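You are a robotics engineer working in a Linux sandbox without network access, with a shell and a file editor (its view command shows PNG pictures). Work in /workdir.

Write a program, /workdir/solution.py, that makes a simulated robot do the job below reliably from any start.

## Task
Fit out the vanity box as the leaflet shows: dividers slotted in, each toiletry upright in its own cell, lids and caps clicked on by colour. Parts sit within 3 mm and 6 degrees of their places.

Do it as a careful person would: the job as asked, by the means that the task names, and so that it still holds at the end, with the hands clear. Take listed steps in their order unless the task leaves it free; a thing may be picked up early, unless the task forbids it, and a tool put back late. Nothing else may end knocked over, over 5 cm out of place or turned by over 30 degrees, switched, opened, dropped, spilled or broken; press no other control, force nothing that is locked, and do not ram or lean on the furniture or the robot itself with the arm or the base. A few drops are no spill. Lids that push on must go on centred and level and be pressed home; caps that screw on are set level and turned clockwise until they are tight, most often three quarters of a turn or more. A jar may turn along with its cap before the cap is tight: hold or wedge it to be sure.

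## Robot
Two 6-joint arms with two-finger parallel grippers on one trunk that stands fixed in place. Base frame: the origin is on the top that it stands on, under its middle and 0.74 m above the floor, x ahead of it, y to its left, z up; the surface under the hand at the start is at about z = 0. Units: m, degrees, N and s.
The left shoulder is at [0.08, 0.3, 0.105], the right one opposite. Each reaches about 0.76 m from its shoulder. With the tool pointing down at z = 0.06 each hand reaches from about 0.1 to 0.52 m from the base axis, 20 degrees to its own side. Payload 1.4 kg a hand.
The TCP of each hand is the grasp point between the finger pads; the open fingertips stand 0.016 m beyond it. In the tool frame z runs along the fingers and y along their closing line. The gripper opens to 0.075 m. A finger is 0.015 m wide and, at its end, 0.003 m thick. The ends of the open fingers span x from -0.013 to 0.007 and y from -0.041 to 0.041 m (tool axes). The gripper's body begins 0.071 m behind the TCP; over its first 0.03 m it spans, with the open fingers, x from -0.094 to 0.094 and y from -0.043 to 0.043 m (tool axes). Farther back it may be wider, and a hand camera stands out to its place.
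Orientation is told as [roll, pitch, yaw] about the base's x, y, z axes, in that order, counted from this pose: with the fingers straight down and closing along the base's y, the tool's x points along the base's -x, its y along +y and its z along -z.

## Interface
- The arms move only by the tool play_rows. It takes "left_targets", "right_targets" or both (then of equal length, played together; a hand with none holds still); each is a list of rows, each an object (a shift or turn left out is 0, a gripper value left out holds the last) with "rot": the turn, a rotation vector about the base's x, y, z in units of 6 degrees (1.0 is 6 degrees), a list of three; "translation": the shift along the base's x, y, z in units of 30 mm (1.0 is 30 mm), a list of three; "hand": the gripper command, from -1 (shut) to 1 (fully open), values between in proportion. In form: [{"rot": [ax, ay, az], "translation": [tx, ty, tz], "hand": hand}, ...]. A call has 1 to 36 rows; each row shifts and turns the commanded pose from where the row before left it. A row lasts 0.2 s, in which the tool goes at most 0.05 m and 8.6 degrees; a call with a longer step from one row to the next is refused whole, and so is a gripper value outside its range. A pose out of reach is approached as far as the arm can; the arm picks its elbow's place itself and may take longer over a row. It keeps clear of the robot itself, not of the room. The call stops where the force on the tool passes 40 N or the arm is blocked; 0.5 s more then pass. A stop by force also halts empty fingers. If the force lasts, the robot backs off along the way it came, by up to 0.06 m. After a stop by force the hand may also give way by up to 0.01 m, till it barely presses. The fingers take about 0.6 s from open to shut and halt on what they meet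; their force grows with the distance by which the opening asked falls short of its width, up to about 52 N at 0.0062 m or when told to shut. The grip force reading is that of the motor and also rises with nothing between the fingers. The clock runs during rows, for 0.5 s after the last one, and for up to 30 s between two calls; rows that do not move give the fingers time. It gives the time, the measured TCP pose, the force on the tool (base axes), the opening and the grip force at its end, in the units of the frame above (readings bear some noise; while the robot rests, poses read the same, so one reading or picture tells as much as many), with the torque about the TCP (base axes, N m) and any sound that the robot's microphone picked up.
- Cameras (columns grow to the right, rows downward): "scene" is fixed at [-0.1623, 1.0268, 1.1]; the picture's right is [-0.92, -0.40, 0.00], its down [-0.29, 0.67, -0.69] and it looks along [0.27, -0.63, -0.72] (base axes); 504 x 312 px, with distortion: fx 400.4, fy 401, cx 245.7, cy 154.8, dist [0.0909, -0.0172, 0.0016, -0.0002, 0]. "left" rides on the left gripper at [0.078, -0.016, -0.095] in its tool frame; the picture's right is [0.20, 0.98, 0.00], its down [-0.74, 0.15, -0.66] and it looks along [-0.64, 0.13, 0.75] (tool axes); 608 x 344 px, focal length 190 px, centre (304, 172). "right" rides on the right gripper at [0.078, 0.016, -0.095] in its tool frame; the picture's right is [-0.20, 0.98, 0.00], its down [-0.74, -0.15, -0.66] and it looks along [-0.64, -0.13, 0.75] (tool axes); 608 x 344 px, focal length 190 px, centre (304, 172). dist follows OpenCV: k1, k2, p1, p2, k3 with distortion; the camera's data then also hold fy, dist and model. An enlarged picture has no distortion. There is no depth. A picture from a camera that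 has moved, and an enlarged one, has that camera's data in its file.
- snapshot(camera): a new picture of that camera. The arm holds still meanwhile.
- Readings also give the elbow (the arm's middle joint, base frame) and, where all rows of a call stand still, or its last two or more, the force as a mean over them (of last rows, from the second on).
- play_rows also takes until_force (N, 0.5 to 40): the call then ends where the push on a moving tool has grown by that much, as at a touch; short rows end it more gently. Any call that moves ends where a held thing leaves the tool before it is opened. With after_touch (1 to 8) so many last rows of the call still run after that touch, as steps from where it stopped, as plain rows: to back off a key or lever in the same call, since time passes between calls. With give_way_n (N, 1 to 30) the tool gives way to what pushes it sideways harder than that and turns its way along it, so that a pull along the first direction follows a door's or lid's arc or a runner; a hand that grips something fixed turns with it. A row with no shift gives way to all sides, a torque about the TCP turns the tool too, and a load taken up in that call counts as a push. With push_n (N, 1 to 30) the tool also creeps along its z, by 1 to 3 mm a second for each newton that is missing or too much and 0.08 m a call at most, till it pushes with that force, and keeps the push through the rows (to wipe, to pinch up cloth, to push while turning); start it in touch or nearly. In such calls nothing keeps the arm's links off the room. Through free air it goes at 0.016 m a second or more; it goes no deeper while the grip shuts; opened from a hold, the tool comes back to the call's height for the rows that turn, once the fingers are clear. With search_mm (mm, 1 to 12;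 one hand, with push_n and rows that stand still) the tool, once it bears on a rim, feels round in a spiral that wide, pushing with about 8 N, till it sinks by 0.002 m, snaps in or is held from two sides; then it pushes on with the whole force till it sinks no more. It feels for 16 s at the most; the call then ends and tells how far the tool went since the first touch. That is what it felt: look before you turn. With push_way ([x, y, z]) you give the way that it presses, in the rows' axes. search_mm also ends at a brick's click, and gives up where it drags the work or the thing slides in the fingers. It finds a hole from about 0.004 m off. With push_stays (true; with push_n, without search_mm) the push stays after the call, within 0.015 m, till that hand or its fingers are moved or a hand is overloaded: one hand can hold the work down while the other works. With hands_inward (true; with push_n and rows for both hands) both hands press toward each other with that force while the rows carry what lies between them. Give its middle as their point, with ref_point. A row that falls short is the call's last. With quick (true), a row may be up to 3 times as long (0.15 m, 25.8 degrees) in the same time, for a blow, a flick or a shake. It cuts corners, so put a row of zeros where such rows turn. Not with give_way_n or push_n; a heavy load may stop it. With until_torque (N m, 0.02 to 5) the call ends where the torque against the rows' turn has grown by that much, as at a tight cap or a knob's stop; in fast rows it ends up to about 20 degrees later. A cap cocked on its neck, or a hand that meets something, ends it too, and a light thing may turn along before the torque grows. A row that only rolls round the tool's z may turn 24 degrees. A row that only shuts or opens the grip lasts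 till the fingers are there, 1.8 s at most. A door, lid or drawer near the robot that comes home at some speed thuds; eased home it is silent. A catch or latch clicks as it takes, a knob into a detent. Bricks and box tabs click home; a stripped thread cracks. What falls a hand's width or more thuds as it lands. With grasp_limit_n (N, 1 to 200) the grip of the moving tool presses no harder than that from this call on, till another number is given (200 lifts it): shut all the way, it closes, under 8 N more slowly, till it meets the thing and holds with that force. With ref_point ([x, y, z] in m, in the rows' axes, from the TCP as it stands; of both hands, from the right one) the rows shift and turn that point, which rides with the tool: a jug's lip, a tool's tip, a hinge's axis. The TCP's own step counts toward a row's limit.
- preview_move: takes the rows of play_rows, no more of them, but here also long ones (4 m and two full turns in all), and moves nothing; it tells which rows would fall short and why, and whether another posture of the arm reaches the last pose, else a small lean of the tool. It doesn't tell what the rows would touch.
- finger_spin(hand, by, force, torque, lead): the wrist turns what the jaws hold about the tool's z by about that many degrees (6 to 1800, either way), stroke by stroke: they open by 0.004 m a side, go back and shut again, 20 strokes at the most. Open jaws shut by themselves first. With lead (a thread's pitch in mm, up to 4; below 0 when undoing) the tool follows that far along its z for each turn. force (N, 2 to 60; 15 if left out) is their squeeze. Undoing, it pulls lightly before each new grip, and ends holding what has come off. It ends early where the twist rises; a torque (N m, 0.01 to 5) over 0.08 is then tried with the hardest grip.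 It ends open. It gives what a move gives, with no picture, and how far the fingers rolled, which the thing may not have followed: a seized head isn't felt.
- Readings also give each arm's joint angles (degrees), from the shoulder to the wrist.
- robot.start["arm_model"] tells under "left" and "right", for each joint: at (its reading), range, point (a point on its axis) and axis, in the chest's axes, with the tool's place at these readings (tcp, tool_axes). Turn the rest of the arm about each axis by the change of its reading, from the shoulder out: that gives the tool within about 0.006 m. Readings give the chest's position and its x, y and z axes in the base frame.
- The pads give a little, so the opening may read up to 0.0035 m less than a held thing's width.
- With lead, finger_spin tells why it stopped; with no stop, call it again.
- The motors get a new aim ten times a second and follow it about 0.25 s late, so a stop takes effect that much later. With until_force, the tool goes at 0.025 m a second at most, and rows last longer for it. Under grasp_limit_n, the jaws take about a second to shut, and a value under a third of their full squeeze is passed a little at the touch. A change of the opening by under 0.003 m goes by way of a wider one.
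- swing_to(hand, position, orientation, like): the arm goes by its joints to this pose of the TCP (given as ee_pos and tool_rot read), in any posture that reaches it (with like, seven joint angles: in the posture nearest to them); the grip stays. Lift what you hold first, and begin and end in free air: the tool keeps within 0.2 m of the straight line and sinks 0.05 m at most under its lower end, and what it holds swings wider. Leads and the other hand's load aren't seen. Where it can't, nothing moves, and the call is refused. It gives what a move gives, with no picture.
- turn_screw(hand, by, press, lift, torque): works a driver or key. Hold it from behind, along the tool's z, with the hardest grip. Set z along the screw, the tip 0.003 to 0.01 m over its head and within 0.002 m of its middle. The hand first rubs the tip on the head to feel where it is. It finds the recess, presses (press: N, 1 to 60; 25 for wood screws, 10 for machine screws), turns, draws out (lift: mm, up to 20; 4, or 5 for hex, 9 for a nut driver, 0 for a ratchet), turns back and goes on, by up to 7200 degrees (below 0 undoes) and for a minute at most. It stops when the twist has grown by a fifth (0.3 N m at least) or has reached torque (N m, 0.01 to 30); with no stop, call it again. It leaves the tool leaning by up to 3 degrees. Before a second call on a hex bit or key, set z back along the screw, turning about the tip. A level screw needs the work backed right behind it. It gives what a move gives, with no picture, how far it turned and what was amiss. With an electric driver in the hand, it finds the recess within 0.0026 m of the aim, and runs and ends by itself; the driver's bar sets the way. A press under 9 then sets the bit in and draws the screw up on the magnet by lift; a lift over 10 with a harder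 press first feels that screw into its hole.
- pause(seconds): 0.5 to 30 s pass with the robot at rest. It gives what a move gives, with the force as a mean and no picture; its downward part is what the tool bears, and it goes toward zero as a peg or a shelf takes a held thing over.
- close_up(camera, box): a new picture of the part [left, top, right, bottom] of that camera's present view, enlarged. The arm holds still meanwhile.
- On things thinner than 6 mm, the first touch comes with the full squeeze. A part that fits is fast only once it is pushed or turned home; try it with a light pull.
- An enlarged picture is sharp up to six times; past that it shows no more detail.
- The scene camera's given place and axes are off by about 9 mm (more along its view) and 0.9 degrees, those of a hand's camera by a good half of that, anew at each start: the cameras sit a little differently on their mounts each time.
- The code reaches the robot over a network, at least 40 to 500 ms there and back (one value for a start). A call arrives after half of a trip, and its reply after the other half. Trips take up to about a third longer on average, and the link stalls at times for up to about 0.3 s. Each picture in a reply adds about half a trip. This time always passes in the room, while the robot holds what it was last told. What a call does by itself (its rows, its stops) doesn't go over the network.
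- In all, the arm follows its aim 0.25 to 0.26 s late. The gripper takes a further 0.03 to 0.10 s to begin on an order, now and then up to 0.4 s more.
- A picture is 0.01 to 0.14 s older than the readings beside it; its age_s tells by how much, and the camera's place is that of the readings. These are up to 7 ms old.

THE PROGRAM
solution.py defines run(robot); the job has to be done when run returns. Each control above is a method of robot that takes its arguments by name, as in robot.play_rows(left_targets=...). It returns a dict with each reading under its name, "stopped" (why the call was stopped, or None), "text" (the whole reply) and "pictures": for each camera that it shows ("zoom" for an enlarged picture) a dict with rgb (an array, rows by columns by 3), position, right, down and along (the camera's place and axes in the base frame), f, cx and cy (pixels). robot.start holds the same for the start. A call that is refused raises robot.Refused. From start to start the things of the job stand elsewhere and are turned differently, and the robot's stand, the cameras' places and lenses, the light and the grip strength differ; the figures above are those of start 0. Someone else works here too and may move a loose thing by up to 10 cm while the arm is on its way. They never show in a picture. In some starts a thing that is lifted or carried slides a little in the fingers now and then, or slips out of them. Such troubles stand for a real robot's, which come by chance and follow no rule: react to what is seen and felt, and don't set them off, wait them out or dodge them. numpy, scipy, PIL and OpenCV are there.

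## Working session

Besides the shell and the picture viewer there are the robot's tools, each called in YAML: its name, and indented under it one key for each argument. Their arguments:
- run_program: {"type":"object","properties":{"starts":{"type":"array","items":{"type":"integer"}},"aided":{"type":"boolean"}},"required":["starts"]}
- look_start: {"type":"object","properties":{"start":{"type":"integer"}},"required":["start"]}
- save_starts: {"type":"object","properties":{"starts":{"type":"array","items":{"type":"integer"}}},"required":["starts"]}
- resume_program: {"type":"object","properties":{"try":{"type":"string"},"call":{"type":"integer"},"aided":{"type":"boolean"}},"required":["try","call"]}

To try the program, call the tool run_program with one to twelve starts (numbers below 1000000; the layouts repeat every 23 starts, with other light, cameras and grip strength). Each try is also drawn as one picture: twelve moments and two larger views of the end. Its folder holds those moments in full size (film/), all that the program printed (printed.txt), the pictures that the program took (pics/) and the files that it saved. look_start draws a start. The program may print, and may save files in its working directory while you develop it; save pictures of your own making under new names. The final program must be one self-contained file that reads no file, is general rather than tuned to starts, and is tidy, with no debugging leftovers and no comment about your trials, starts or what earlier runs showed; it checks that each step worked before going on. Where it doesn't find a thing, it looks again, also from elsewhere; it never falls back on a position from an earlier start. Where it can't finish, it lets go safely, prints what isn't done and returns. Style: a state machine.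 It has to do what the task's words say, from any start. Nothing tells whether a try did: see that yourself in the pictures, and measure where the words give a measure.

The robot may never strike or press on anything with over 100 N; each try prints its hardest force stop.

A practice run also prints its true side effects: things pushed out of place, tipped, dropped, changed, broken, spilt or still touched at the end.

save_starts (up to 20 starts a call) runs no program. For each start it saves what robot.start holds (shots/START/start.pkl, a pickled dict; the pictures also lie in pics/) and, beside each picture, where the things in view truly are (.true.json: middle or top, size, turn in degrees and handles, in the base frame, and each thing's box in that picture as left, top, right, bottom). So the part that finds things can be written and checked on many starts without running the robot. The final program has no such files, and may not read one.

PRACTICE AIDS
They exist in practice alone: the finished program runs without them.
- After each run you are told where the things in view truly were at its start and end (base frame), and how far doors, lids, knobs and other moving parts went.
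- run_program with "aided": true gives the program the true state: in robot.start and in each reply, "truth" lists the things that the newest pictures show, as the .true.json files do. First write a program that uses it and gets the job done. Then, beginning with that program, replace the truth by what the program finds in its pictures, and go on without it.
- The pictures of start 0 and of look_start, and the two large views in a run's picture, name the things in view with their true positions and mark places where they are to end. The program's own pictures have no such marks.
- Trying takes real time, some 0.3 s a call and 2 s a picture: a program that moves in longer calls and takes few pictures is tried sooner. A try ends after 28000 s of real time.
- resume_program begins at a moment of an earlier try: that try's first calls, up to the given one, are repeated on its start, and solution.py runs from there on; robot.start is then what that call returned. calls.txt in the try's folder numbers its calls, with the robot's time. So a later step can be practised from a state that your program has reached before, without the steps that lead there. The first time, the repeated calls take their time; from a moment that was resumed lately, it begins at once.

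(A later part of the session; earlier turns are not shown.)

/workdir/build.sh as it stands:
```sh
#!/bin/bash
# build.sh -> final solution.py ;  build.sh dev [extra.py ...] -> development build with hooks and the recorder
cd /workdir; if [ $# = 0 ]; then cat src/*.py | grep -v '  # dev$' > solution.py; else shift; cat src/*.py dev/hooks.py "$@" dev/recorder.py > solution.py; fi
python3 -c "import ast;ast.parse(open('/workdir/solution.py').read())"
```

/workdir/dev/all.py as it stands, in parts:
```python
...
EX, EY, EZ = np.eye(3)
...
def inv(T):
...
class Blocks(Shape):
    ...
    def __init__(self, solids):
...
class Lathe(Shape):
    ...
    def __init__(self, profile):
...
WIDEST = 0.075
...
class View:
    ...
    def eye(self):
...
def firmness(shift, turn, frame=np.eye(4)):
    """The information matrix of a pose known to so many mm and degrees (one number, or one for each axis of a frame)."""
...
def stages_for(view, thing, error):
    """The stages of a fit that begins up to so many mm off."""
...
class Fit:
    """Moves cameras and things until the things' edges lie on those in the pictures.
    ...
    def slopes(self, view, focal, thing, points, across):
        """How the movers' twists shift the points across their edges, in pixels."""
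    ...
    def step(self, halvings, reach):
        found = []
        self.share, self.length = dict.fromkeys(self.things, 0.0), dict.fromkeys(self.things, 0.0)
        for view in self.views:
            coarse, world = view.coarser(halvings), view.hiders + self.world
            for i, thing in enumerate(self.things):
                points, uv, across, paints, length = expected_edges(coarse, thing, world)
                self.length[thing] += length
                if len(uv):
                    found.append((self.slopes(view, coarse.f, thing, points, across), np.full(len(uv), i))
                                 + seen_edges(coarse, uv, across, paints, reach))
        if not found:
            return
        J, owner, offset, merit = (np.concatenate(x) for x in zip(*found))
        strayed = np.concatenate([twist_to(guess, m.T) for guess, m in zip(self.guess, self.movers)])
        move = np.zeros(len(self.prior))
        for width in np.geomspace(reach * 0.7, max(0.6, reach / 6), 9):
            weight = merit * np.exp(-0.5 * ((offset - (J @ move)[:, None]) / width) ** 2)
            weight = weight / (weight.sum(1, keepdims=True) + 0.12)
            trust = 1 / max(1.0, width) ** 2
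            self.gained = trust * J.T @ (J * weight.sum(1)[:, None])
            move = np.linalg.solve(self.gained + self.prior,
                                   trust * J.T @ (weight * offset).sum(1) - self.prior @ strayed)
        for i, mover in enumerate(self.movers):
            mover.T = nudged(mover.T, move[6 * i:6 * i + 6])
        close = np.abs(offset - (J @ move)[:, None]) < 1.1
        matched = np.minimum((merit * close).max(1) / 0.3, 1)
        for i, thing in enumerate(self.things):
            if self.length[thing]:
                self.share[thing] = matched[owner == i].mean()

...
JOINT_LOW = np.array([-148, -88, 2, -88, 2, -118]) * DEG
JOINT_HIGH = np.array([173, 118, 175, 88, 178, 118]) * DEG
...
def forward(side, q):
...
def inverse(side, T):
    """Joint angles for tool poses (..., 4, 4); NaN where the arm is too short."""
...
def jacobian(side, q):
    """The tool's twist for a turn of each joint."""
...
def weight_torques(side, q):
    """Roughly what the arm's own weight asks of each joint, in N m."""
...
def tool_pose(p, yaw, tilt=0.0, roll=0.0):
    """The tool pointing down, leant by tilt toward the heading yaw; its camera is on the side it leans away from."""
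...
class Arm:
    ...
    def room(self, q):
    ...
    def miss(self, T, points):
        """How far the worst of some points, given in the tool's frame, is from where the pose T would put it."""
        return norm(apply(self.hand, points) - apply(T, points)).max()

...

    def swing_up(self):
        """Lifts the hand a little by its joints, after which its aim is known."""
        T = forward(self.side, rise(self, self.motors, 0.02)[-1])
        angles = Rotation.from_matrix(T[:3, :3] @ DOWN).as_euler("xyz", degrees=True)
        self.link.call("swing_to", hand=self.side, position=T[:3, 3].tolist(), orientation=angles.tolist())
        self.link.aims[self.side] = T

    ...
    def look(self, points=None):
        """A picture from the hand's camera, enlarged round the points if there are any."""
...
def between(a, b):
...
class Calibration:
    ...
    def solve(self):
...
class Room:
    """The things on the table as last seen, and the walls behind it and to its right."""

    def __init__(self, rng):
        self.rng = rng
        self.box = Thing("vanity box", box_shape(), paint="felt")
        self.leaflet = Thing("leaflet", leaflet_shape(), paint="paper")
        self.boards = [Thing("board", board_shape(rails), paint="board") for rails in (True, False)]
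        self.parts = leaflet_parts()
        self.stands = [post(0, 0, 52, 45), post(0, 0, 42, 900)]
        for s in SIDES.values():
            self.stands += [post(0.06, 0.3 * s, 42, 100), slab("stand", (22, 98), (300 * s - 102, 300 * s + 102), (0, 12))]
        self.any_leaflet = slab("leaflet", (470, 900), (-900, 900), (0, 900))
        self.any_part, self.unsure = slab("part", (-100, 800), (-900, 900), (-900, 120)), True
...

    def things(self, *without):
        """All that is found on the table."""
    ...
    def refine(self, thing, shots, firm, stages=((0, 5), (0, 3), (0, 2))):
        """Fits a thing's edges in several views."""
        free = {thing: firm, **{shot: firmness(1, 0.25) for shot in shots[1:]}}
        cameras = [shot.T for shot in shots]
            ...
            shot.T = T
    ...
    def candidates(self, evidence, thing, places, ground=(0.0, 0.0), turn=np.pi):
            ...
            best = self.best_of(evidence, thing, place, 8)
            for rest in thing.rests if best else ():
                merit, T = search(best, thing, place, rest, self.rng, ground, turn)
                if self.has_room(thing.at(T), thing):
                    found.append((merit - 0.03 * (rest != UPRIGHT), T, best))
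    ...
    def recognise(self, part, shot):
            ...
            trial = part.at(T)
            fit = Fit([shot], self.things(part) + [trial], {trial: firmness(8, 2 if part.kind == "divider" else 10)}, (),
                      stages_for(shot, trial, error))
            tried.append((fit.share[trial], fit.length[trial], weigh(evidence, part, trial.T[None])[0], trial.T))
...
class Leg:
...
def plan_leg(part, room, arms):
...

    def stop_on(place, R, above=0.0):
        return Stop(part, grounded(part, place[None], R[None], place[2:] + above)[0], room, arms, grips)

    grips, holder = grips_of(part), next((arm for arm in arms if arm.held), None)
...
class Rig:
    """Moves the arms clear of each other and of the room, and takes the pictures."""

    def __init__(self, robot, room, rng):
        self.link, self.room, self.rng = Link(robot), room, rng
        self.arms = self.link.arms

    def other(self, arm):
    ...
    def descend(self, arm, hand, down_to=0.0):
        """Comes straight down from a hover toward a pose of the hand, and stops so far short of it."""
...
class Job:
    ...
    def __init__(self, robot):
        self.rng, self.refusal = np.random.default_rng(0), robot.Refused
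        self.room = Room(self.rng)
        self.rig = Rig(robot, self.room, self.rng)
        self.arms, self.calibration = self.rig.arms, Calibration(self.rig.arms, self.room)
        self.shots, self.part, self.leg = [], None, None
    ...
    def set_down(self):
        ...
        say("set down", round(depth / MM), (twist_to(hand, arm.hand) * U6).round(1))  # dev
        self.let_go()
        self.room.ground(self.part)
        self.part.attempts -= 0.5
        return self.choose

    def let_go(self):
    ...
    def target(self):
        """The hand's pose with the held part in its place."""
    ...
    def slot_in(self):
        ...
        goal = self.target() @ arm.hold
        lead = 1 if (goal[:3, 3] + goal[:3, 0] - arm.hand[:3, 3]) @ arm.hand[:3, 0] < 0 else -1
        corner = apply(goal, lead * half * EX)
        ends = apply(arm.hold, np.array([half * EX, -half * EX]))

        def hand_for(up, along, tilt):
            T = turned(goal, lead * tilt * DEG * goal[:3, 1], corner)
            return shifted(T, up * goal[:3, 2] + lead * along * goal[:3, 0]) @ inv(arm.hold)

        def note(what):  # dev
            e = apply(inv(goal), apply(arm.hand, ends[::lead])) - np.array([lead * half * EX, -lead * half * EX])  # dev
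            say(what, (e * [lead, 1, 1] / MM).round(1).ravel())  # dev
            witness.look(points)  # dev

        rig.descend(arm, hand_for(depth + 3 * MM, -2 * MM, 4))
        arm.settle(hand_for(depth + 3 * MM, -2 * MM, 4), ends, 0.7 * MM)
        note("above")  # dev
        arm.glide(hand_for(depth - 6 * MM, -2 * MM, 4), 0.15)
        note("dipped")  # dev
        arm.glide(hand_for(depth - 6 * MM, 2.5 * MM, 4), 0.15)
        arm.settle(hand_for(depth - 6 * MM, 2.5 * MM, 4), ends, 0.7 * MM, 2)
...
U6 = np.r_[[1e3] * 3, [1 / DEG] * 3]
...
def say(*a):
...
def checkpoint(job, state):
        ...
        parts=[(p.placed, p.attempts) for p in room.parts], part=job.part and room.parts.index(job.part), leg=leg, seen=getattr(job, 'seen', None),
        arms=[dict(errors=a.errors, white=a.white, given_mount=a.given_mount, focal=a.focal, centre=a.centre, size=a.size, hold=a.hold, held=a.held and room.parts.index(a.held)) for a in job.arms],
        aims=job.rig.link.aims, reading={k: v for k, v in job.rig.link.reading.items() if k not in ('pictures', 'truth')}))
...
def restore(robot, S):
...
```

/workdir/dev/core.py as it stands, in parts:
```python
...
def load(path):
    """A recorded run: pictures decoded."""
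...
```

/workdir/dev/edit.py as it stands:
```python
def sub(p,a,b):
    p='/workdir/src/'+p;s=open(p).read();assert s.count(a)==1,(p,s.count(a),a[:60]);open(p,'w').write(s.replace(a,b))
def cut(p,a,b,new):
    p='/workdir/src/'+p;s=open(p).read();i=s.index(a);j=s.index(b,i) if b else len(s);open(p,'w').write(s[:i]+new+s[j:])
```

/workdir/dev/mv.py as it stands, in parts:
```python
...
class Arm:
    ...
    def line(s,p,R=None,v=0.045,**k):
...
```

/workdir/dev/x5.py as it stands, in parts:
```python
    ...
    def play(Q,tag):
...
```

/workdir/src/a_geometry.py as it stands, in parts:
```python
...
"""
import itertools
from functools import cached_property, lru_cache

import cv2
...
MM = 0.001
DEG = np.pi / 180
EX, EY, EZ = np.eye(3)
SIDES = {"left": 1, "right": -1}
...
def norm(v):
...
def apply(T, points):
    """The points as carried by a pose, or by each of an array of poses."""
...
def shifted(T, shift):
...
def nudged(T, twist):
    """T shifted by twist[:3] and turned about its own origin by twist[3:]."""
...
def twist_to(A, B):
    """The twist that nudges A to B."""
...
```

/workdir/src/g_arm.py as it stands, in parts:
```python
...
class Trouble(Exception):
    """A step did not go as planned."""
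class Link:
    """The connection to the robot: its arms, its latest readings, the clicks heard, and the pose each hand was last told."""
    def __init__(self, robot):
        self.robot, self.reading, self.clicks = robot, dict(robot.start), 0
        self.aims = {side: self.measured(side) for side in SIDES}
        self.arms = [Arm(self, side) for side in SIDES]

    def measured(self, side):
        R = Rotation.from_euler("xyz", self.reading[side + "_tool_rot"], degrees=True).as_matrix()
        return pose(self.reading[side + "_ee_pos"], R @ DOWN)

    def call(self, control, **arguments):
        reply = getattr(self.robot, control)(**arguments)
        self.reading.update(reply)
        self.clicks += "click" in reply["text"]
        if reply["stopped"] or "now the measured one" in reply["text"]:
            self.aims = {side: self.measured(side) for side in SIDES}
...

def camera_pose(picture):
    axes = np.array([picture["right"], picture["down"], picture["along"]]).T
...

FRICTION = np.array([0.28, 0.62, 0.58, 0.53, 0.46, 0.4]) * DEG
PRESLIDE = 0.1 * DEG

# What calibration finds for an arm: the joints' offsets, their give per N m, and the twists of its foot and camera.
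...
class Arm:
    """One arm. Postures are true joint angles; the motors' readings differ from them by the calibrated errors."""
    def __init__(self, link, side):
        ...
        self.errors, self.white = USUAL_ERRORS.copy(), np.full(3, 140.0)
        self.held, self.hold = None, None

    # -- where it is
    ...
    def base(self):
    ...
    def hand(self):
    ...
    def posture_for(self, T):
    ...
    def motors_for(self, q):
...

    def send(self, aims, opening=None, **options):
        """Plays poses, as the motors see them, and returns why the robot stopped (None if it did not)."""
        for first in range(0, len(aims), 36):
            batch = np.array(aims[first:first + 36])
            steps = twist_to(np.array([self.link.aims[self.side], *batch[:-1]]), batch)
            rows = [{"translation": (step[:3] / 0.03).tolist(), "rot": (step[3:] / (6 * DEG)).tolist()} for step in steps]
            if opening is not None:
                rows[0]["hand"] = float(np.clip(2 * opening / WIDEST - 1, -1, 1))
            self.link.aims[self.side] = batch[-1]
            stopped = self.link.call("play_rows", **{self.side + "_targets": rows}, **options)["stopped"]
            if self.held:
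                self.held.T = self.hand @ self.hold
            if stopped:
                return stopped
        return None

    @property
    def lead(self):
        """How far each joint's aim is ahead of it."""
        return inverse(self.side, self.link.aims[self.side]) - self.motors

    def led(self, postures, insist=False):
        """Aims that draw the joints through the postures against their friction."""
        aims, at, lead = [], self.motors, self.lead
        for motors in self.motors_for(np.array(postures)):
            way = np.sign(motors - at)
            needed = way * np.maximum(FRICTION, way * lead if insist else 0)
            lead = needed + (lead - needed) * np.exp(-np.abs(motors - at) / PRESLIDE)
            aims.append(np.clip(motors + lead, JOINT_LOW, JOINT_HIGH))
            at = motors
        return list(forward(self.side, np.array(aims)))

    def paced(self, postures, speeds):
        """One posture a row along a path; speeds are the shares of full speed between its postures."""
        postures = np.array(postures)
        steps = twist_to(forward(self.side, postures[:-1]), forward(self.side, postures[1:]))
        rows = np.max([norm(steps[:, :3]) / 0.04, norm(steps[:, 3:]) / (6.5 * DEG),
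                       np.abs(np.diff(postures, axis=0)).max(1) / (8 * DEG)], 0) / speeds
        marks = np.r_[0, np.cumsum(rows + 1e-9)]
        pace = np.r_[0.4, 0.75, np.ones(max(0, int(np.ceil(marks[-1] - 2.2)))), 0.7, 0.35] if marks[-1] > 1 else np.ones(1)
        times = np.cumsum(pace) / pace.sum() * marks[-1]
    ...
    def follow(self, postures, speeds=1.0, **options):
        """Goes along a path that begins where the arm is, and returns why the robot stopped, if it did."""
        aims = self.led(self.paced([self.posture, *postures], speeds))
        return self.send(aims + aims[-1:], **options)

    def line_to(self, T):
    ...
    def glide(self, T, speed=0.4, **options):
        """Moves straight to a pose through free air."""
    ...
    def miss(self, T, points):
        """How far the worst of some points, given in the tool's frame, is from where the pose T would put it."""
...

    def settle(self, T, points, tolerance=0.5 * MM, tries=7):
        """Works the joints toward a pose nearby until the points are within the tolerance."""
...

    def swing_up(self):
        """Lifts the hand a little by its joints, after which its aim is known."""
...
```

```bash
cd /workdir/dev
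python3 - <<'EOF'
from edit import *
sub('g_arm.py','''FRICTION = np.array([0.28, 0.62, 0.58, 0.53, 0.46, 0.4]) * DEG
PRESLIDE = 0.1 * DEG
''','''# How far a joint trails its aim: unloaded, and for each N m that it bears.
FRICTION = np.array([0.24, 0.22, 0.19, 0.52, 0.42, 0.36]) * DEG
LOAD_FRICTION = np.array([0, 0.07, 0.07, 0.07, 0.3, 0]) * DEG
PRESLIDE = 0.1 * DEG
SUBSETS = np.array(list(itertools.product((0.0, 1.0), repeat=6)))
''')
sub('g_arm.py','''        self.robot, self.reading, self.clicks = robot, dict(robot.start), 0
''','''        self.robot, self.reading, self.clicks, self.heard = robot, dict(robot.start), 0, time.monotonic()
''')
sub('g_arm.py','''        reply = getattr(self.robot, control)(**arguments)
        self.reading.update(reply)
''','''        reply = getattr(self.robot, control)(**arguments)
        self.heard = time.monotonic()
        self.reading.update(reply)
''')
sub('g_arm.py','''            self.aims = {side: self.measured(side) for side in SIDES}
        return reply
''','''            self.aims = {side: self.measured(side) for side in SIDES}
            for arm in self.arms:
                arm.drift = np.zeros(6)
        return reply

    def keep_alive(self):
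        """Lets the robot hear from the program during long computations."""
        if time.monotonic() > self.heard + 20:
            self.call("pause", seconds=0.5)
''')
sub('a_geometry.py','import itertools\n','import itertools\nimport time\n')
sub('g_arm.py','''        self.held, self.hold = None, None
''','''        self.held, self.hold, self.drift = None, None, np.zeros(6)
''')
cut('g_arm.py','    def send(self','    def paced(','''    def send(self, aims, opening=None, **options):
        """Plays poses, as the motors see them, and returns why the robot stopped (None if it did not)."""
        aims = in_steps([self.link.aims[self.side], *aims])
        for first in range(1, len(aims), 36):
            batch = aims[first - 1:first + 36]
            rows = [{"translation": (step[:3] / 0.03).tolist(), "rot": (step[3:] / (6 * DEG)).tolist()}
                    for step in twist_to(batch[:-1], batch[1:])]
            if opening is not None:
                rows[0]["hand"] = float(np.clip(2 * opening / WIDEST - 1, -1, 1))
            stopped = self.link.play(self.side, rows, batch[-1], **options)
            if self.held:
                self.held.T = self.hand @ self.hold
            if stopped:
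                return stopped
        return None

    @property
    def friction(self):
        return FRICTION + LOAD_FRICTION * np.abs(weight_torques(self.side, self.motors))

    @property
    def lead(self):
        """How far each joint's aim is ahead of it."""
        return inverse(self.side, self.link.aims[self.side]) - self.motors - self.drift

    def draw(self, postures, free=True, **options):
        """Draws the joints through postures, one a row, with their aims ahead by as much as friction holds them back.

        The aims drift a little from what they are told; after a move through free air, the joints' lag shows by how much.
        """
        path, aims, lead = np.vstack([self.motors, self.motors_for(np.array(postures))]), [], self.lead
        frictions = FRICTION + LOAD_FRICTION * np.abs(weight_torques(self.side, path[1:]))
        for motors, step, friction in zip(path[1:], np.diff(path, axis=0), frictions):
            lead = np.sign(step) * friction + (lead - np.sign(step) * friction) * np.exp(-np.abs(step) / PRESLIDE)
            aims.append(np.clip(motors + lead + self.drift, JOINT_LOW, JOINT_HIGH))
        stopped = self.send(forward(self.side, np.array(aims)), **options)
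        if free and not stopped:
            moved, friction = self.motors - path[0], frictions[-1]
            slid = (np.abs(lead) > 0.8 * friction) & ((moved * np.sign(lead) > 1.5 * PRESLIDE) | (np.ptp(path, axis=0) > 2 * DEG))
            lag = np.where(slid, lead, np.clip(self.lead, -friction, friction))
            self.drift = np.clip(self.drift + self.lead - lag, -1.2 * DEG, 1.2 * DEG)
        return stopped

''')
sub('g_arm.py','''        aims = self.led(self.paced([self.posture, *postures], speeds))
        return self.send(aims + aims[-1:], **options)
''','''        rows = self.paced([self.posture, *postures], speeds)
        return self.draw([*rows, rows[-1]], **options)
''')
cut('g_arm.py','    def settle(self','    def swing_up','''    def nudge(self, T, points):
        """A step toward a pose close by. A joint that moves lands a little off, so only those move that are worth it."""
        arms = apply(self.hand, points) - self.hand[:3, 3]
        twists = np.kron(np.eye(2), self.base[:3, :3]) @ jacobian(self.side, self.posture)
        J = (twists[:3].T[:, None] + np.cross(twists[3:].T[:, None], arms)).reshape(6, -1).T
        wanted, options = (apply(T, points) - apply(self.hand, points)).ravel(), []
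        for moving in SUBSETS:
            A = J * moving
            step = np.linalg.solve(A.T @ A + len(points) * (0.3 * MM / DEG) ** 2 * np.eye(6), A.T @ wanted)
            scatter = moving * (0.03 * DEG + 0.12 * np.abs(np.sign(step) * self.friction - self.lead))
            options.append((np.sum((A @ step - wanted) ** 2) + np.sum((J * scatter) ** 2), step))
        return min(options, key=lambda each: each[0])[1]

    def settle(self, T, points, tolerance=0.8 * MM, tries=6, **options):
        """Works the joints toward a pose nearby until the points are within the tolerance."""
        for _ in range(tries):
            if self.miss(T, points) < tolerance:
                return
            if self.miss(T, points) > 10 * MM:
                self.glide(T)
            else:
                stopped = self.draw([self.posture + self.nudge(T, points)], **options)
                if stopped:
                    raise Trouble(stopped)

''')
sub('g_arm.py','''    def keep_alive(self):''','''    def play(self, side, rows, aim, **options):
        """Plays rows that end at an aim, and returns why the robot stopped (None if it did not)."""
        before, self.aims[side] = self.aims[side], aim
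        try:
            return self.call("play_rows", **{side + "_targets": rows}, **options)["stopped"]
        except self.robot.Refused:
            self.aims[side] = before
            raise

    def keep_alive(self):''')
sub('g_arm.py','''def camera_pose(picture):''','''def in_steps(poses):
    """The poses, with more between those that are too far apart for one row."""
    steps = [poses[0]]
    for start, end in zip(poses, poses[1:]):
        twist = twist_to(start, end)
        count = int(max(norm(twist[:3]) / 0.048, norm(twist[3:]) / (8.3 * DEG))) + 1
        steps += [nudged(start, twist * k / count) for k in range(1, count + 1)]
    return np.array(steps)


def camera_pose(picture):''')
EOF
cd ..; cat > dev/x9.py <<'EOF'


def run(robot):
    np.set_printoptions(precision=1, formatter={'float': lambda x: '%4.1f' % x}, linewidth=200)
    link = Link(robot); arm = link.arms[0]; out = []; rng = np.random.default_rng(0)
    arm.swing_up()
    P = np.array([(0, 0, 25), (20, 0, 25), (-20, 0, 25), (0, 20, 25), (0, -20, 25)]) * MM
    for T0 in (tool_pose((0.30, -0.03, 0.13), -55 * DEG, 8 * DEG), tool_pose((0.30, -0.03, 0.13), -55 * DEG, 25 * DEG), tool_pose((0.28, 0.12, 0.13), -40 * DEG, 0 * DEG)):
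        out.append(str(arm.posture_for(T0) / DEG))
        for k in range(6):
            T = shifted(T0, rng.normal(0, 0.01, 3) * [1, 1, 0])
            arm.follow(between(arm.posture, arm.posture_for(shifted(T, 0.03 * EZ))))
            arm.glide(T, 0.3); line = [arm.miss(T, P)]
            for _ in range(4):
                arm.settle(T, P, 0.3 * MM, 1); line.append(arm.miss(T, P))
            T = shifted(T, -8 * MM * EZ); arm.glide(T, 0.15)
            out.append(f"{np.array(line) / MM} then down {twist_to(T, arm.hand) * U6} drift {arm.drift / DEG}")
    open('out.txt', 'w').write('\n'.join(out))
EOF
./build.sh dev dev/x9.py
```

```text
(no output)
```

run_program:
  starts: [13]

```text
start 13: the program ran to its end; ended at 208 s after 127 calls; force stops 0; side effects: none; picture: runs/018_start13/film.png
truly, at the start (base frame, m): vanity box middle [0.337, -0.043, 0.023], turned -88.0 degrees; long divider middle [0.213, 0.235, 0.025], turned -90.0 degrees; short divider middle [0.313, 0.235, 0.025], turned -90.0 degrees; long divider middle [0.263, 0.235, 0.025], turned -90.0 degrees; short divider middle [0.363, 0.235, 0.025], turned -90.0 degrees; rose water bottle middle [0.629, 0.281, 0.042], turned 177.0 degrees; hair oil bottle middle [0.471, 0.429, 0.047], turned -21.0 degrees; talc tin middle [0.561, 0.241, 0.051], turned 14.0 degrees; cotton bud tub middle [0.28, -0.19, 0.041], turned -168.0 degrees; sandal soap carton middle [0.431, -0.357, 0.041], turned -179.0 degrees; henna carton middle [0.61, -0.311, 0.038], turned 40.0 degrees; cold cream pot middle [0.272, -0.579, 0.028], turned 161.0 degrees; balm pot middle [0.112, 0.001, 0.028], turned -26.0 degrees; face clay pot middle [0.648, -0.423, 0.028], turned -99.0 degrees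; rose water cap middle [0.287, -0.463, 0.018], turned -39.0 degrees; hair oil cap middle [0.308, -0.339, 0.018], turned 129.0 degrees
truly, at the end (base frame, m): vanity box middle [0.337, -0.043, 0.023], turned -88.0 degrees; long divider middle [0.213, 0.235, 0.025], turned -90.0 degrees; short divider middle [0.313, 0.235, 0.025], turned -90.0 degrees; long divider middle [0.263, 0.235, 0.025], turned -90.0 degrees; short divider middle [0.363, 0.235, 0.025], turned -90.0 degrees; rose water bottle middle [0.629, 0.281, 0.042], turned 177.0 degrees; hair oil bottle middle [0.471, 0.429, 0.047], turned -21.0 degrees; talc tin middle [0.561, 0.241, 0.051], turned 14.0 degrees; cotton bud tub middle [0.28, -0.19, 0.041], turned -168.0 degrees; sandal soap carton middle [0.431, -0.357, 0.041], turned -179.0 degrees; henna carton middle [0.61, -0.311, 0.038], turned 40.0 degrees; cold cream pot middle [0.272, -0.579, 0.028], turned 161.0 degrees; balm pot middle [0.112, 0.001, 0.028], turned -26.0 degrees; face clay pot middle [0.648, -0.423, 0.028], turned -99.0 degrees; rose water cap middle [0.287, -0.463, 0.018], turned -39.0 degrees; hair oil cap middle [0.308, -0.339, 0.018], turned 129.0 degrees
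calls 127 pics 0 real 216 cpu 3
```

```bash
cd /workdir; cat runs/018_start13/out.txt
```

```text
[54.0 35.0 56.9 80.1 89.9 -1.0]
[ 3.7  1.7  3.6  2.4  0.9] then down [-0.1 -0.1 -1.9  0.0  0.0  0.0] drift [-0.1 -0.2 -1.0  0.6 -0.0 -0.0]
[ 2.1  1.2  0.7  0.3  0.7] then down [-0.4  1.4 -1.4  0.3  0.3 -0.0] drift [-0.1  0.2 -0.6  0.2  0.1 -0.1]
[ 4.0  0.4  0.4  0.4  0.4] then down [ 0.9 -0.9  1.7 -0.2 -0.2 -0.2] drift [-0.0  0.1 -0.2  0.1  0.0 -0.1]
[ 4.3  1.3  1.2  1.4  3.4] then down [ 0.5 -1.0  2.3 -0.4 -0.1 -0.1] drift [-0.0  0.3 -0.7  0.5  0.2  0.0]
[ 1.5  0.5  1.2  0.4  0.4] then down [ 0.5  0.0  1.4  0.1 -0.3 -0.1] drift [ 0.0 -0.2 -0.1  0.0 -0.1 -0.1]
[ 1.5  1.3  1.3  1.1  1.0] then down [-0.2 -0.2  1.9  0.0 -0.2 -0.2] drift [ 0.1 -0.1  0.3 -0.3  0.0  0.1]
[53.9 16.4 85.7 52.9 89.5 -1.0]
[ 1.2  0.9  1.7  1.6  2.0] then down [-0.5 -0.5  0.3 -0.2 -0.1  0.0] drift [ 0.1  0.0 -0.5  0.3  0.1  0.1]
[ 1.0  0.6  0.8  0.9  0.8] then down [-0.3  0.3 -1.4  0.0  0.1 -0.2] drift [ 0.1 -0.1 -0.3  0.2  0.1  0.0]
[ 1.0  0.8  0.8  1.3  1.2] then down [-0.1 -0.1  0.8 -0.1 -0.2 -0.0] drift [ 0.0 -0.1 -0.4  0.4  0.1  0.1]
[ 2.5  1.0  0.8  0.8  0.3] then down [-0.1  0.1  1.7 -0.1  0.3 -0.2] drift [-0.2  0.1 -0.2  0.0 -0.0 -0.1]
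[ 1.5  1.1  1.0  3.0  1.1] then down [ 1.1  0.6  0.6 -0.1  0.1  0.0] drift [-0.2 -0.1  0.1 -0.1  0.1  0.2]
[ 1.7  1.9  1.8  2.5  1.7] then down [ 0.8  0.0 -0.7  0.1  0.0 -0.1] drift [-0.0 -0.2 -0.2  0.2 -0.1  0.3]
[39.4 12.3 90.0 77.7 90.0 -0.6]
[ 2.6  1.4  1.6  1.0  1.7] then down [-1.1 -0.7 -0.4  0.1  0.4 -0.2] drift [ 0.2 -0.2 -0.3  0.2 -0.0  0.1]
[ 0.6  0.5  0.8  0.5  0.4] then down [-0.2  0.0  0.1 -0.1  0.1  0.2] drift [ 0.0 -0.2  0.0  0.0 -0.2 -0.0]
[ 2.2  0.5  1.0  1.4  1.0] then down [ 1.5 -0.7  1.2 -0.2 -0.5  0.0] drift [ 0.2 -0.2  0.1  0.1 -0.1  0.2]
[ 2.9  1.3  1.4  0.9  0.8] then down [ 0.8  0.7  1.4 -0.2 -0.3 -0.2] drift [ 0.0 -0.4  0.4 -0.2 -0.2  0.3]
[ 1.2  0.9  0.6  0.6  1.2] then down [-0.1 -0.9  1.2 -0.2 -0.2 -0.1] drift [ 0.1 -0.3  0.1 -0.1 -0.3  0.1]
[ 2.3  1.1  1.1  0.9  1.0] then down [-0.1  0.5  1.5  0.1 -0.3 -0.4] drift [-0.0 -0.0  0.0 -0.1  0.2  0.2]
```

```bash
cd /workdir/dev; python3 - <<'EOF'
from edit import *
# heartbeat
sub('k_room.py','''    def __init__(self, rng):
        self.rng = rng
''','''    def __init__(self, rng, keep_alive):
        self.rng, self.keep_alive = rng, keep_alive
''')
sub('k_room.py','''        free = {thing: firm, **''','''        self.keep_alive()
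        free = {thing: firm, **''')
sub('k_room.py','''            for rest in thing.rests if best else ():
''','''            for rest in thing.rests if best else ():
                self.keep_alive()
''')
sub('l_grasps.py','''    def stop_on(place, R, above=0.0):
''','''    def stop_on(place, R, above=0.0):
        room.keep_alive()
''')
sub('m_rig.py','''    def __init__(self, robot, room, rng):
        self.link, self.room, self.rng = Link(robot), room, rng
        self.arms = self.link.arms
''','''    def __init__(self, link, room, rng):
        self.link, self.arms, self.room, self.rng = link, link.arms, room, rng
''')
sub('n_job.py','''        self.room = Room(self.rng)
        self.rig = Rig(robot, self.room, self.rng)
''','''        link = Link(robot)
        self.room = Room(self.rng, link.keep_alive)
        self.rig = Rig(link, self.room, self.rng)
''')
# z counts less
sub('g_arm.py','''        """How far the worst of some points, given in the tool's frame, is from where the pose T would put it."""
        return norm(apply(self.hand, points) - apply(T, points)).max()''','''        """How far the worst of some points, given in the tool's frame, is from where the pose T would put it."""
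        return norm((apply(self.hand, points) - apply(T, points)) * LEVEL).max()''')
sub('g_arm.py','''        J = (twists[:3].T[:, None] + np.cross(twists[3:].T[:, None], arms)).reshape(6, -1).T
        wanted, options = (apply(T, points) - apply(self.hand, points)).ravel(), []''','''        J = ((twists[:3].T[:, None] + np.cross(twists[3:].T[:, None], arms)) * LEVEL).reshape(6, -1).T
        wanted, options = ((apply(T, points) - apply(self.hand, points)) * LEVEL).ravel(), []''')
sub('g_arm.py','''SUBSETS = np''','''LEVEL = np.array([1, 1, 0.4])  # in placing things, height matters less than the rest
SUBSETS = np''')
# tempered fit
sub('e_view.py','''                    found.append((self.slopes(view, coarse.f, thing, points, across), np.full(len(uv), i))
''','''                    blur = np.hypot(0.5, 0.15 * MM * coarse.f / norm(points - view.eye))
                    worth = min(1, 40 / len(uv)) / blur ** 2
                    found.append((self.slopes(view, coarse.f, thing, points, across), np.full(len(uv), i), worth)
''')
sub('e_view.py','''        J, owner, offset, merit = (np''','''        J, owner, worth, offset, merit = (np''')
sub('e_view.py','''            weight = weight / (weight.sum(1, keepdims=True) + 0.12)
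            trust = 1 / max(1.0, width) ** 2
            self.gained = trust * J.T @ (J * weight.sum(1)[:, None])
            move = np.linalg.solve(self.gained + self.prior,
                                   trust * J.T @ (weight * offset).sum(1) - self.prior @ strayed)
''','''            weight *= worth[:, None] / (weight.sum(1, keepdims=True) + 0.12) / max(1.0, width / 1.5) ** 2
            self.gained = J.T @ (J * weight.sum(1)[:, None])
            move = np.linalg.solve(self.gained + self.prior, J.T @ (weight * offset).sum(1) - self.prior @ strayed)
''')
sub('k_room.py','''            fit = Fit([shot], self.things(part) + [trial], {trial: firmness(8, 2 if part.kind == "divider" else 10)}, (),
                      stages_for(shot, trial, error))''','''            firm = firmness((4, 4, 2), (0.7, 0.7, 1.5)) if part.kind == "divider" and T is part.T else firmness(8, 10)
            fit = Fit([shot], self.things(part) + [trial], {trial: firm}, (), stages_for(shot, trial, error))''')
cut('n_job.py','''        lead = 1 if (goal''','''        self.let_go()
        return self.check

    def press_on''','''        ends = apply(arm.hold, np.array([half * EX, -half * EX]))
        hand = self.target()

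        def note(what):  # dev
            e = apply(inv(goal), apply(arm.hand, ends)) - np.array([half * EX, -half * EX])  # dev
            say(what, (e / MM).round(1).ravel(), arm.link.reading['text'].split("t: ")[0][:400])  # dev
            witness.look(points)  # dev

        rig.descend(arm, hand, depth + 3 * MM)
        arm.settle(shifted(hand, (depth + 3 * MM) * EZ), ends, 0.7 * MM)
        note("above")  # dev
        for _ in range(3):
            arm.feel_in(15, 4)
            note("searched")  # dev
            if arm.hand[2, 3] < hand[2, 3] + 3 * MM:
                break
''')
sub('g_arm.py','''    def swing_up(self):''','''    def feel_in(self, force, width):
        """Presses downward with so many N, feeling round within so many mm for a way in."""
        self.send([self.link.aims[self.side]] * 3, push_n=force, search_mm=width, push_way=[0, 0, -1])

    def swing_up(self):''')
s=open('hooks.py').read()
s+='''
def resumed(robot, folder, call):
    global OFFSET0
    import pickle
    OFFSET0 = call
    return restore(robot, pickle.loads(pickle.load(open(f'/workdir/runs/{folder}/log.pkl', 'rb'))['states'][call]))
'''
s=s.replace("size=a.size, hold","size=a.size, drift=a.drift, hold")
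open('hooks.py','w').write(s)
EOF
cat > ../res.sh <<'EOF'
#!/bin/bash
# res.sh FOLDER CALL [stop after part index] -> dev build that resumes there
cat > /workdir/dev/xr.py <<EOT


def run(robot):
    job, state = resumed(robot, '$1', $2)
    for p in job.room.parts[${3:-99}:]: p.attempts = 99
    job.run(state)
EOT
/workdir/build.sh dev /workdir/dev/xr.py
EOF
chmod +x ../res.sh; cd ..; grep -rn "Room(\|Rig(" dev/*.py | grep -v all.py; ./res.sh 016_start13 63 4; sed -n 60,66p runs/016_start13/calls.txt | cut -c1-150
```

```text
dev/c22.py:4:    V,box,arms=survey(n);R=Room(np.random.default_rng(0));R.box.T=box;t=time.time();R.find_walls(V);R.find_leaflet(V);R.find_boards(V)
dev/c23.py:4:    V,box,arms=survey(n);R=Room(np.random.default_rng(0));R.box.T=box;t=time.time();R.find_walls(V);R.find_leaflet(V);R.find_boards(V);R.find_dividers(V)
dev/c27.py:5:    V,box,arms=survey(n);R=Room(np.random.default_rng(0));cal=Calibration(list(arms.values()),R);t=time.time();mine={a:[] for a in arms.values()}
dev/c30.py:3:    V,box,arms=survey(n);R=Room(np.random.default_rng(0));R.box.T=box;R.find_walls(V);R.find_leaflet(V);R.find_boards(V);print([(b.note,b.T is None) for b in R.boards],likely_places(R.evidence(V,*R.boards), R.boards[0], *R.table, 3),R.leaflet.note,R.table)
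dev/data.py:20:    D=pickle.load(open(f'/workdir/dev/room{n}.pkl','rb'));R=Room(np.random.default_rng(0));R.bound(D['back'],D['right'])
60 197.7 s play_rows
61 199.7 s play_rows
62 200.4 s snapshot
63 206.2 s play_rows
64 240.8 s play_rows
65 241.9 s close_up
66 244.1 s play_rows
```

resume_program:
  try: "016_start13"
  call: 63
  aided: true

```text
start 13: the program ran to its end; ended at 524 s after 126 calls; force stops 3, the hardest at 46 N; side effects: vanity short0 is still touched; picture: runs/019_start13/film.png
truly, at the start (base frame, m): vanity box middle [0.337, -0.043, 0.023], turned -88.0 degrees; long divider middle [0.213, 0.235, 0.025], turned -90.0 degrees; short divider middle [0.313, 0.235, 0.025], turned -90.0 degrees; long divider middle [0.263, 0.235, 0.025], turned -90.0 degrees; short divider middle [0.363, 0.235, 0.025], turned -90.0 degrees; rose water bottle middle [0.629, 0.281, 0.042], turned 177.0 degrees; hair oil bottle middle [0.471, 0.429, 0.047], turned -21.0 degrees; talc tin middle [0.561, 0.241, 0.051], turned 14.0 degrees; cotton bud tub middle [0.28, -0.19, 0.041], turned -168.0 degrees; sandal soap carton middle [0.431, -0.357, 0.041], turned -179.0 degrees; henna carton middle [0.61, -0.311, 0.038], turned 40.0 degrees; cold cream pot middle [0.272, -0.579, 0.028], turned 161.0 degrees; balm pot middle [0.112, 0.001, 0.028], turned -26.0 degrees; face clay pot middle [0.648, -0.423, 0.028], turned -99.0 degrees; rose water cap middle [0.287, -0.463, 0.018], turned -39.0 degrees; hair oil cap middle [0.308, -0.339, 0.018], turned 129.0 degrees
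truly, at the end (base frame, m): vanity box middle [0.361, 0.091, 0.023], turned -93.0 degrees; long divider middle [0.39, 0.089, 0.027], turned -94.0 degrees; short divider middle [0.335, -0.074, 0.091], turned -178.0 degrees; long divider middle [0.333, 0.092, 0.027], turned -93.0 degrees; short divider middle [0.384, 0.328, 0.025], turned -93.0 degrees; rose water bottle middle [0.629, 0.281, 0.042], turned 177.0 degrees; hair oil bottle middle [0.477, 0.483, 0.047], turned -1.0 degrees; talc tin middle [0.561, 0.241, 0.051], turned 14.0 degrees; cotton bud tub middle [0.301, -0.191, 0.023], turned -179.0 degrees; sandal soap carton middle [0.431, -0.357, 0.041], turned -179.0 degrees; henna carton middle [0.61, -0.311, 0.038], turned 40.0 degrees; cold cream pot middle [0.272, -0.579, 0.028], turned 161.0 degrees; balm pot middle [0.112, 0.001, 0.028], turned -26.0 degrees; face clay pot middle [0.648, -0.423, 0.028], turned -99.0 degrees; rose water cap middle [0.287, -0.463, 0.018], turned -39.0 degrees; hair oil cap middle [0.308, -0.339, 0.018], turned 129.0 degrees
   [19] stopped: stopped in row 2 (left hand): the force on the tool passed its limit at 40 N (the readings are from after the stop); the commanded pose is now the mea
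slot_in, long divider: stopped in row 2 (left hand): the force on the tool passed its limit at 40 N (the readings are from after the stop); the commanded pose is now the measured one
   [77] stopped: stopped in row 3 (left hand): the force on the tool passed its limit at 40 N (the readings are from after the stop); the commanded pose is now the mea
approach, short divider: no grip leads to its place
approach, short divider: no grip leads to its place
approach, short divider: no grip leads to its place
approach, short divider: no grip leads to its place
approach, short divider: no grip leads to its place
approach, short divider: no grip leads to its place
approach, short divider: no grip leads to its place
   [116] stopped: stopped in row 6 (left hand): the force on the tool passed its limit at 46 N (the readings are from after the stop); the commanded pose is now the mea
grasp, short divider: stopped in row 6 (left hand): the force on the tool passed its limit at 46 N (the readings are from after the stop); the commanded pose is now the measured one
slot_in, short divider: the box is not where it was
calls 126 pics 30 real 523 cpu 19
```

```bash
cd /workdir; cut -c1-420 runs/019_start13/say.txt | head -60
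```

```text
[63] == approach t=206
[63] long divider left final [4.8 1.2 1.2] lean 8 [-2.  0. 32.]
[65] recognise ['0.94/695/0.14/t0']
[65] off plan [ 0.8  0.3  1.5 -0.4  0.6 -0.2]
[65] == grasp t=212
[67] grasp miss [ 0.3  0.5  0.   0.1  0.1 -0.3] opening 23
[68] width -0.8
[69] == carry t=220
[70] == slot_in t=225
[71] register 0.73/2667 [ 0.4  0.2  0.6 -0.3  0.1  0. ]
[74] register 0.63/2181 [ 0.3 -0.3 -0.4  0.5  0.3 -0.2]
[74] held 0.91/2198 [-0.7 -0.1 -0.6  0.1 -0.1 -0.2]
[77] above [-0.5  0.6 40.1 -0.5  0.4 40.4] 
[79] searched [ 0.9  2.3  2.5  1.   1.2 -4.5] 
[82] == recover t=261
[84] == choose t=265
[84] == approach t=265
[84] long divider right final [4.5 1.2 1.2] lean 8 [-2.  0. 32.]
[87] recognise ['0.68/1028/0.30/t1']
[87] off plan [-1.3 -3.6  4.5  0.6  2.5 -0.7]
[87] == grasp t=276
[90] grasp miss [-0.4  0.1 -1.4 -0.1 -0.   0.2] opening 23
[91] width -0.8
[92] == carry t=286
[93] == slot_in t=288
[94] register 0.64/3028 [-0.1  2.5 -3.7 -0.  -0.   0.2]
[97] register 0.76/2160 [ 1.2 -1.9  4.2  0.3  0.1  0. ]
[97] held 0.77/1911 [-0.6 -0.1  1.3 -0.4 -1.6  0.1]
[102] above [ 0.3 -0.4 40.6  0.3 -0.2 40.6] 
[104] searched [-1.4 -1.   0.1 -1.4 -1.6 -4. ] 
[107] == check t=328
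[109] register 0.47/2758 [-1.6 -0.1  0.4  0.2 -0.7 -0.3]
[110] check 0.60 [-0.8  0.1  1.4 -0.2 -0.1  0. ] TRUE [1.  0.5 1. ]
[110] == choose t=330
[110] == approach t=330
[110] long divider left final [4.6 1.2 1.2] lean 8 [-2.  0. 32.]
[113] recognise ['0.97/692/0.16/t0']
[113] off plan [ 0.9  0.3  1.8 -0.5  0.3  0. ]
[113] == grasp t=343
[117] grasp miss [-0.3  0.1 -0.5 -0.  -0.1  0.2] opening 23
[118] width -0.8
[119] == carry t=354
[121] == slot_in t=360
[122] register 0.69/3154 [ 2.4 -2.1  2.6  0.   0.9 -0.1]
[125] register 0.73/1100 [  0.6   8.3 -10.1   0.1  -1.7  -1. ]
[125] held 0.73/2034 [-1.8  0.5  0.5  0.   0.2 -0.4]
[127] above [-0.2  0.6 39.6 -0.2  0.6 39.8] 
[129] searched [ 2.1  1.7  0.6  2.2  0.6 -6.5] 
[132] == check t=394
[134] register 0.49/2817 [-0.6  0.6 -0.3 -0.3 -0.6  0.2]
[135] check 0.83 [-0.1  0.2  0.9 -0.1 -0.5 -0.1] TRUE [1.  0.4 1. ]
[135] == choose t=396
[135] == approach t=396
[135] short divider left final [4.7 1.2 1.4] lean 8 [-2.  0. 32.]
[138] recognise ['0.11/785/-0.07/t1']
[138] == seek t=403
[147] == choose t=426
[147] == approach t=426
[147] == recover t=426
[149] == choose t=432
```

View /workdir/runs/019_start13/film.png

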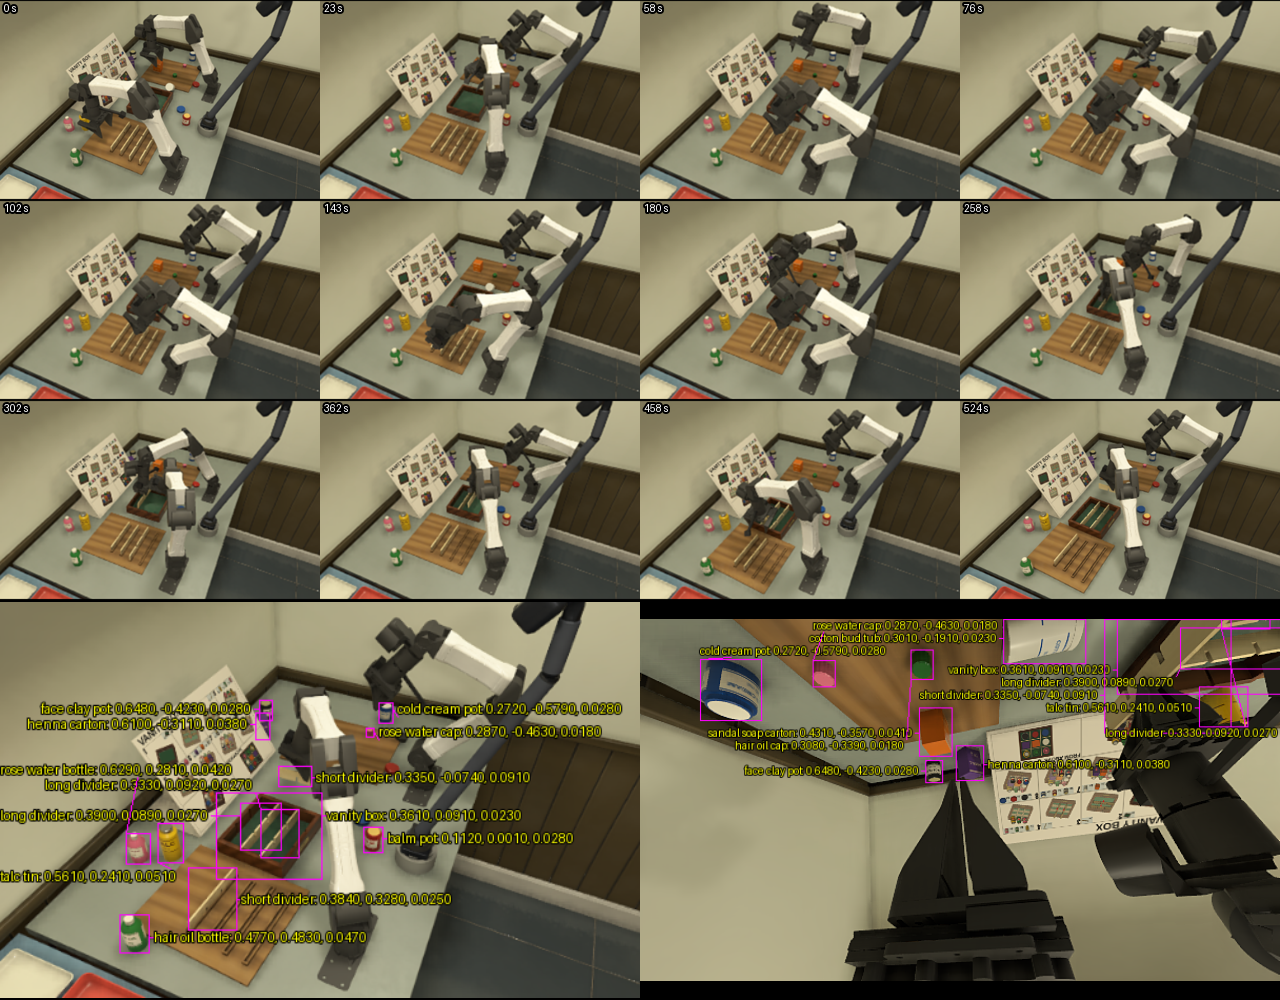

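```bash
cd /workdir/dev; python3 - <<'EOF'
from core import *
import re
D=pickle.load(open('/workdir/runs/019_start13/log.pkl','rb'))
for i,(n,k,r,_) in enumerate(D['log']):
    c=i+64
    if n=='play_rows' and (77<=c<=84 or 102<=c<=108 or 127<=c<=137):
        s='left' if 'left_targets' in k else 'right'
        tr=r['truth'];tr=tr['things'] if isinstance(tr,dict) else tr
        print(c,s,len(k[s+'_targets']),(np.sum([x['translation'] for x in k[s+'_targets']],0)*30).round(),r['t'],r[s+'_ee_pos'],r[s+'_tool_rot'],r[s+'_ft_force'],r[s+'_width'],[t['centre'][:2] for t in tr if t['name']=='vanity box'])
        if 'push_n' in k: print('   ',[l for l in r['text'].split('\n') if not re.match(r'(left|right|chest|t:)',l)], [x for x in r if x not in D['log'][0][2]])
EOF
```

```text
77 left 1 [-1. -0. -0.] 236.0 [0.3624, -0.0424, 0.082] [0.1, -9.9, -88.7] [6.9, -6.5, 2.5] 0.0042 [[0.337, -0.043]]
79 left 3 [0. 0. 0.] 257.5 [0.3628, -0.0433, 0.0408] [1.8, -12.1, -88.7] [4.1, -4.1, 11.2] 0.0042 [[0.337, -0.043]]
    ['the left tool went since the first touch: [0.0, -0.0005, -0.0007]'] ['left_mean force', 'right_mean force', 'the left tool went since the first touch']
81 left 1 [0. 0. 0.] 260.1 [0.3629, -0.0431, 0.0418] [1.7, -12.2, -88.7] [1.5, -0.8, 1.2] 0.0234 [[0.337, -0.043]]
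82 left 6 [-1.  1. -4.] 261.4 [0.3638, -0.0456, 0.0311] [2.5, -12.9, -88.9] [-3.0, 4.8, -1.0] 0.0234 [[0.337, -0.043]]
83 left 1 [0. 0. 0.] 262.6 [0.3642, -0.0454, 0.0312] [2.5, -12.9, -88.9] [-1.1, 0.8, -0.1] 0.0234 [[0.337, -0.043]]
84 left 7 [-3.  0. 58.] 265.0 [0.3621, -0.0447, 0.0767] [2.3, -12.7, -89.0] [0.6, -0.1, -1.5] 0.0234 [[0.337, -0.043]]
102 right 1 [-1. -0.  1.] 302.3 [0.3649, -0.0358, 0.0853] [-4.0, -7.5, 92.0] [10.2, 8.4, 2.4] 0.0042 [[0.337, -0.043]]
104 right 3 [0. 0. 0.] 323.6 [0.3651, -0.0373, 0.043] [-5.6, -8.7, 92.4] [1.8, 5.5, 10.9] 0.0042 [[0.337, -0.043]]
    ['the right tool went since the first touch: [0.0001, 0.0003, -0.0046]', 'stops so far: 1, the hardest at 40 N'] ['left_mean force', 'right_mean force', "right joints allow a turn about the tool's z of", 'the right tool went since the first touch', 'stops so far']
106 right 1 [0. 0. 0.] 326.0 [0.3653, -0.0366, 0.0442] [-5.7, -8.8, 92.3] [0.0, 0.8, 0.9] 0.0234 [[0.337, -0.043]]
107 right 6 [-0.  1.  4.] 328.2 [0.3634, -0.0393, 0.0328] [-10.1, -12.6, 93.1] [-5.4, -1.3, 2.0] 0.0234 [[0.337, -0.043]]
108 right 1 [0. 0. 0.] 330.0 [0.3689, -0.0365, 0.0366] [-11.3, -13.2, 93.2] [-0.2, 0.6, 0.3] 0.0534 [[0.337, -0.043]]
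127 left 1 [ 1. -0. -1.] 367.8 [0.3052, -0.0439, 0.0834] [-0.6, -10.7, -88.7] [-0.3, 0.5, -1.9] 0.0042 [[0.337, -0.043]]
129 left 3 [0. 0. 0.] 389.2 [0.3049, -0.0457, 0.0407] [0.7, -12.9, -88.6] [2.1, -1.8, 12.3] 0.0042 [[0.337, -0.043]]
    ['the left tool went since the first touch: [0.0, -0.0004, -0.0013]', 'stops so far: 1, the hardest at 40 N'] ['left_mean force', 'right_mean force', 'the left tool went since the first touch', 'stops so far']
131 left 1 [0. 0. 0.] 391.6 [0.3054, -0.0456, 0.0419] [0.6, -13.1, -88.6] [0.7, -1.4, 0.7] 0.023 [[0.337, -0.043]]
132 left 6 [ 0. -1.  4.] 393.8 [0.3054, -0.0472, 0.0306] [2.8, -15.5, -89.2] [-1.8, 4.1, 4.2] 0.023 [[0.337, -0.043]]
133 left 1 [0. 0. 0.] 395.6 [0.3134, -0.0478, 0.033] [4.4, -16.1, -89.3] [0.6, 0.3, 0.9] 0.0531 [[0.337, -0.043]]
136 right 12 [   3. -279.   12.] 398.9 [0.2168, -0.3218, 0.1537] [-5.7, -39.0, 0.7] [0.3, 2.5, -0.4] 0.0038 [[0.337, -0.043]]
137 left 16 [  8. 280.  -5.] 403.1 [0.348, 0.1802, 0.0429] [8.4, -22.7, -93.6] [2.7, -12.3, 13.4] 0.0749 [[0.36, 0.094]]
```

```bash
cd /workdir/dev; rm -f a.png; python3 - <<'EOF'
from core import *
D=load('016_start13')
ims=[list(D['log'][c-1][2]['pictures'].values())[0]['rgb'] for c in (159,167,169,173)]
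print([i.shape for i in ims])
ims=[np.uint8(255*(i/255)**0.7) for i in ims]
cv2.imwrite('a.png',np.vstack([np.hstack(ims[:2]),np.hstack(ims[2:])])[...,::-1])
EOF
```

```text
[(344, 608, 3), (344, 608, 3), (344, 608, 3), (344, 608, 3)]
```

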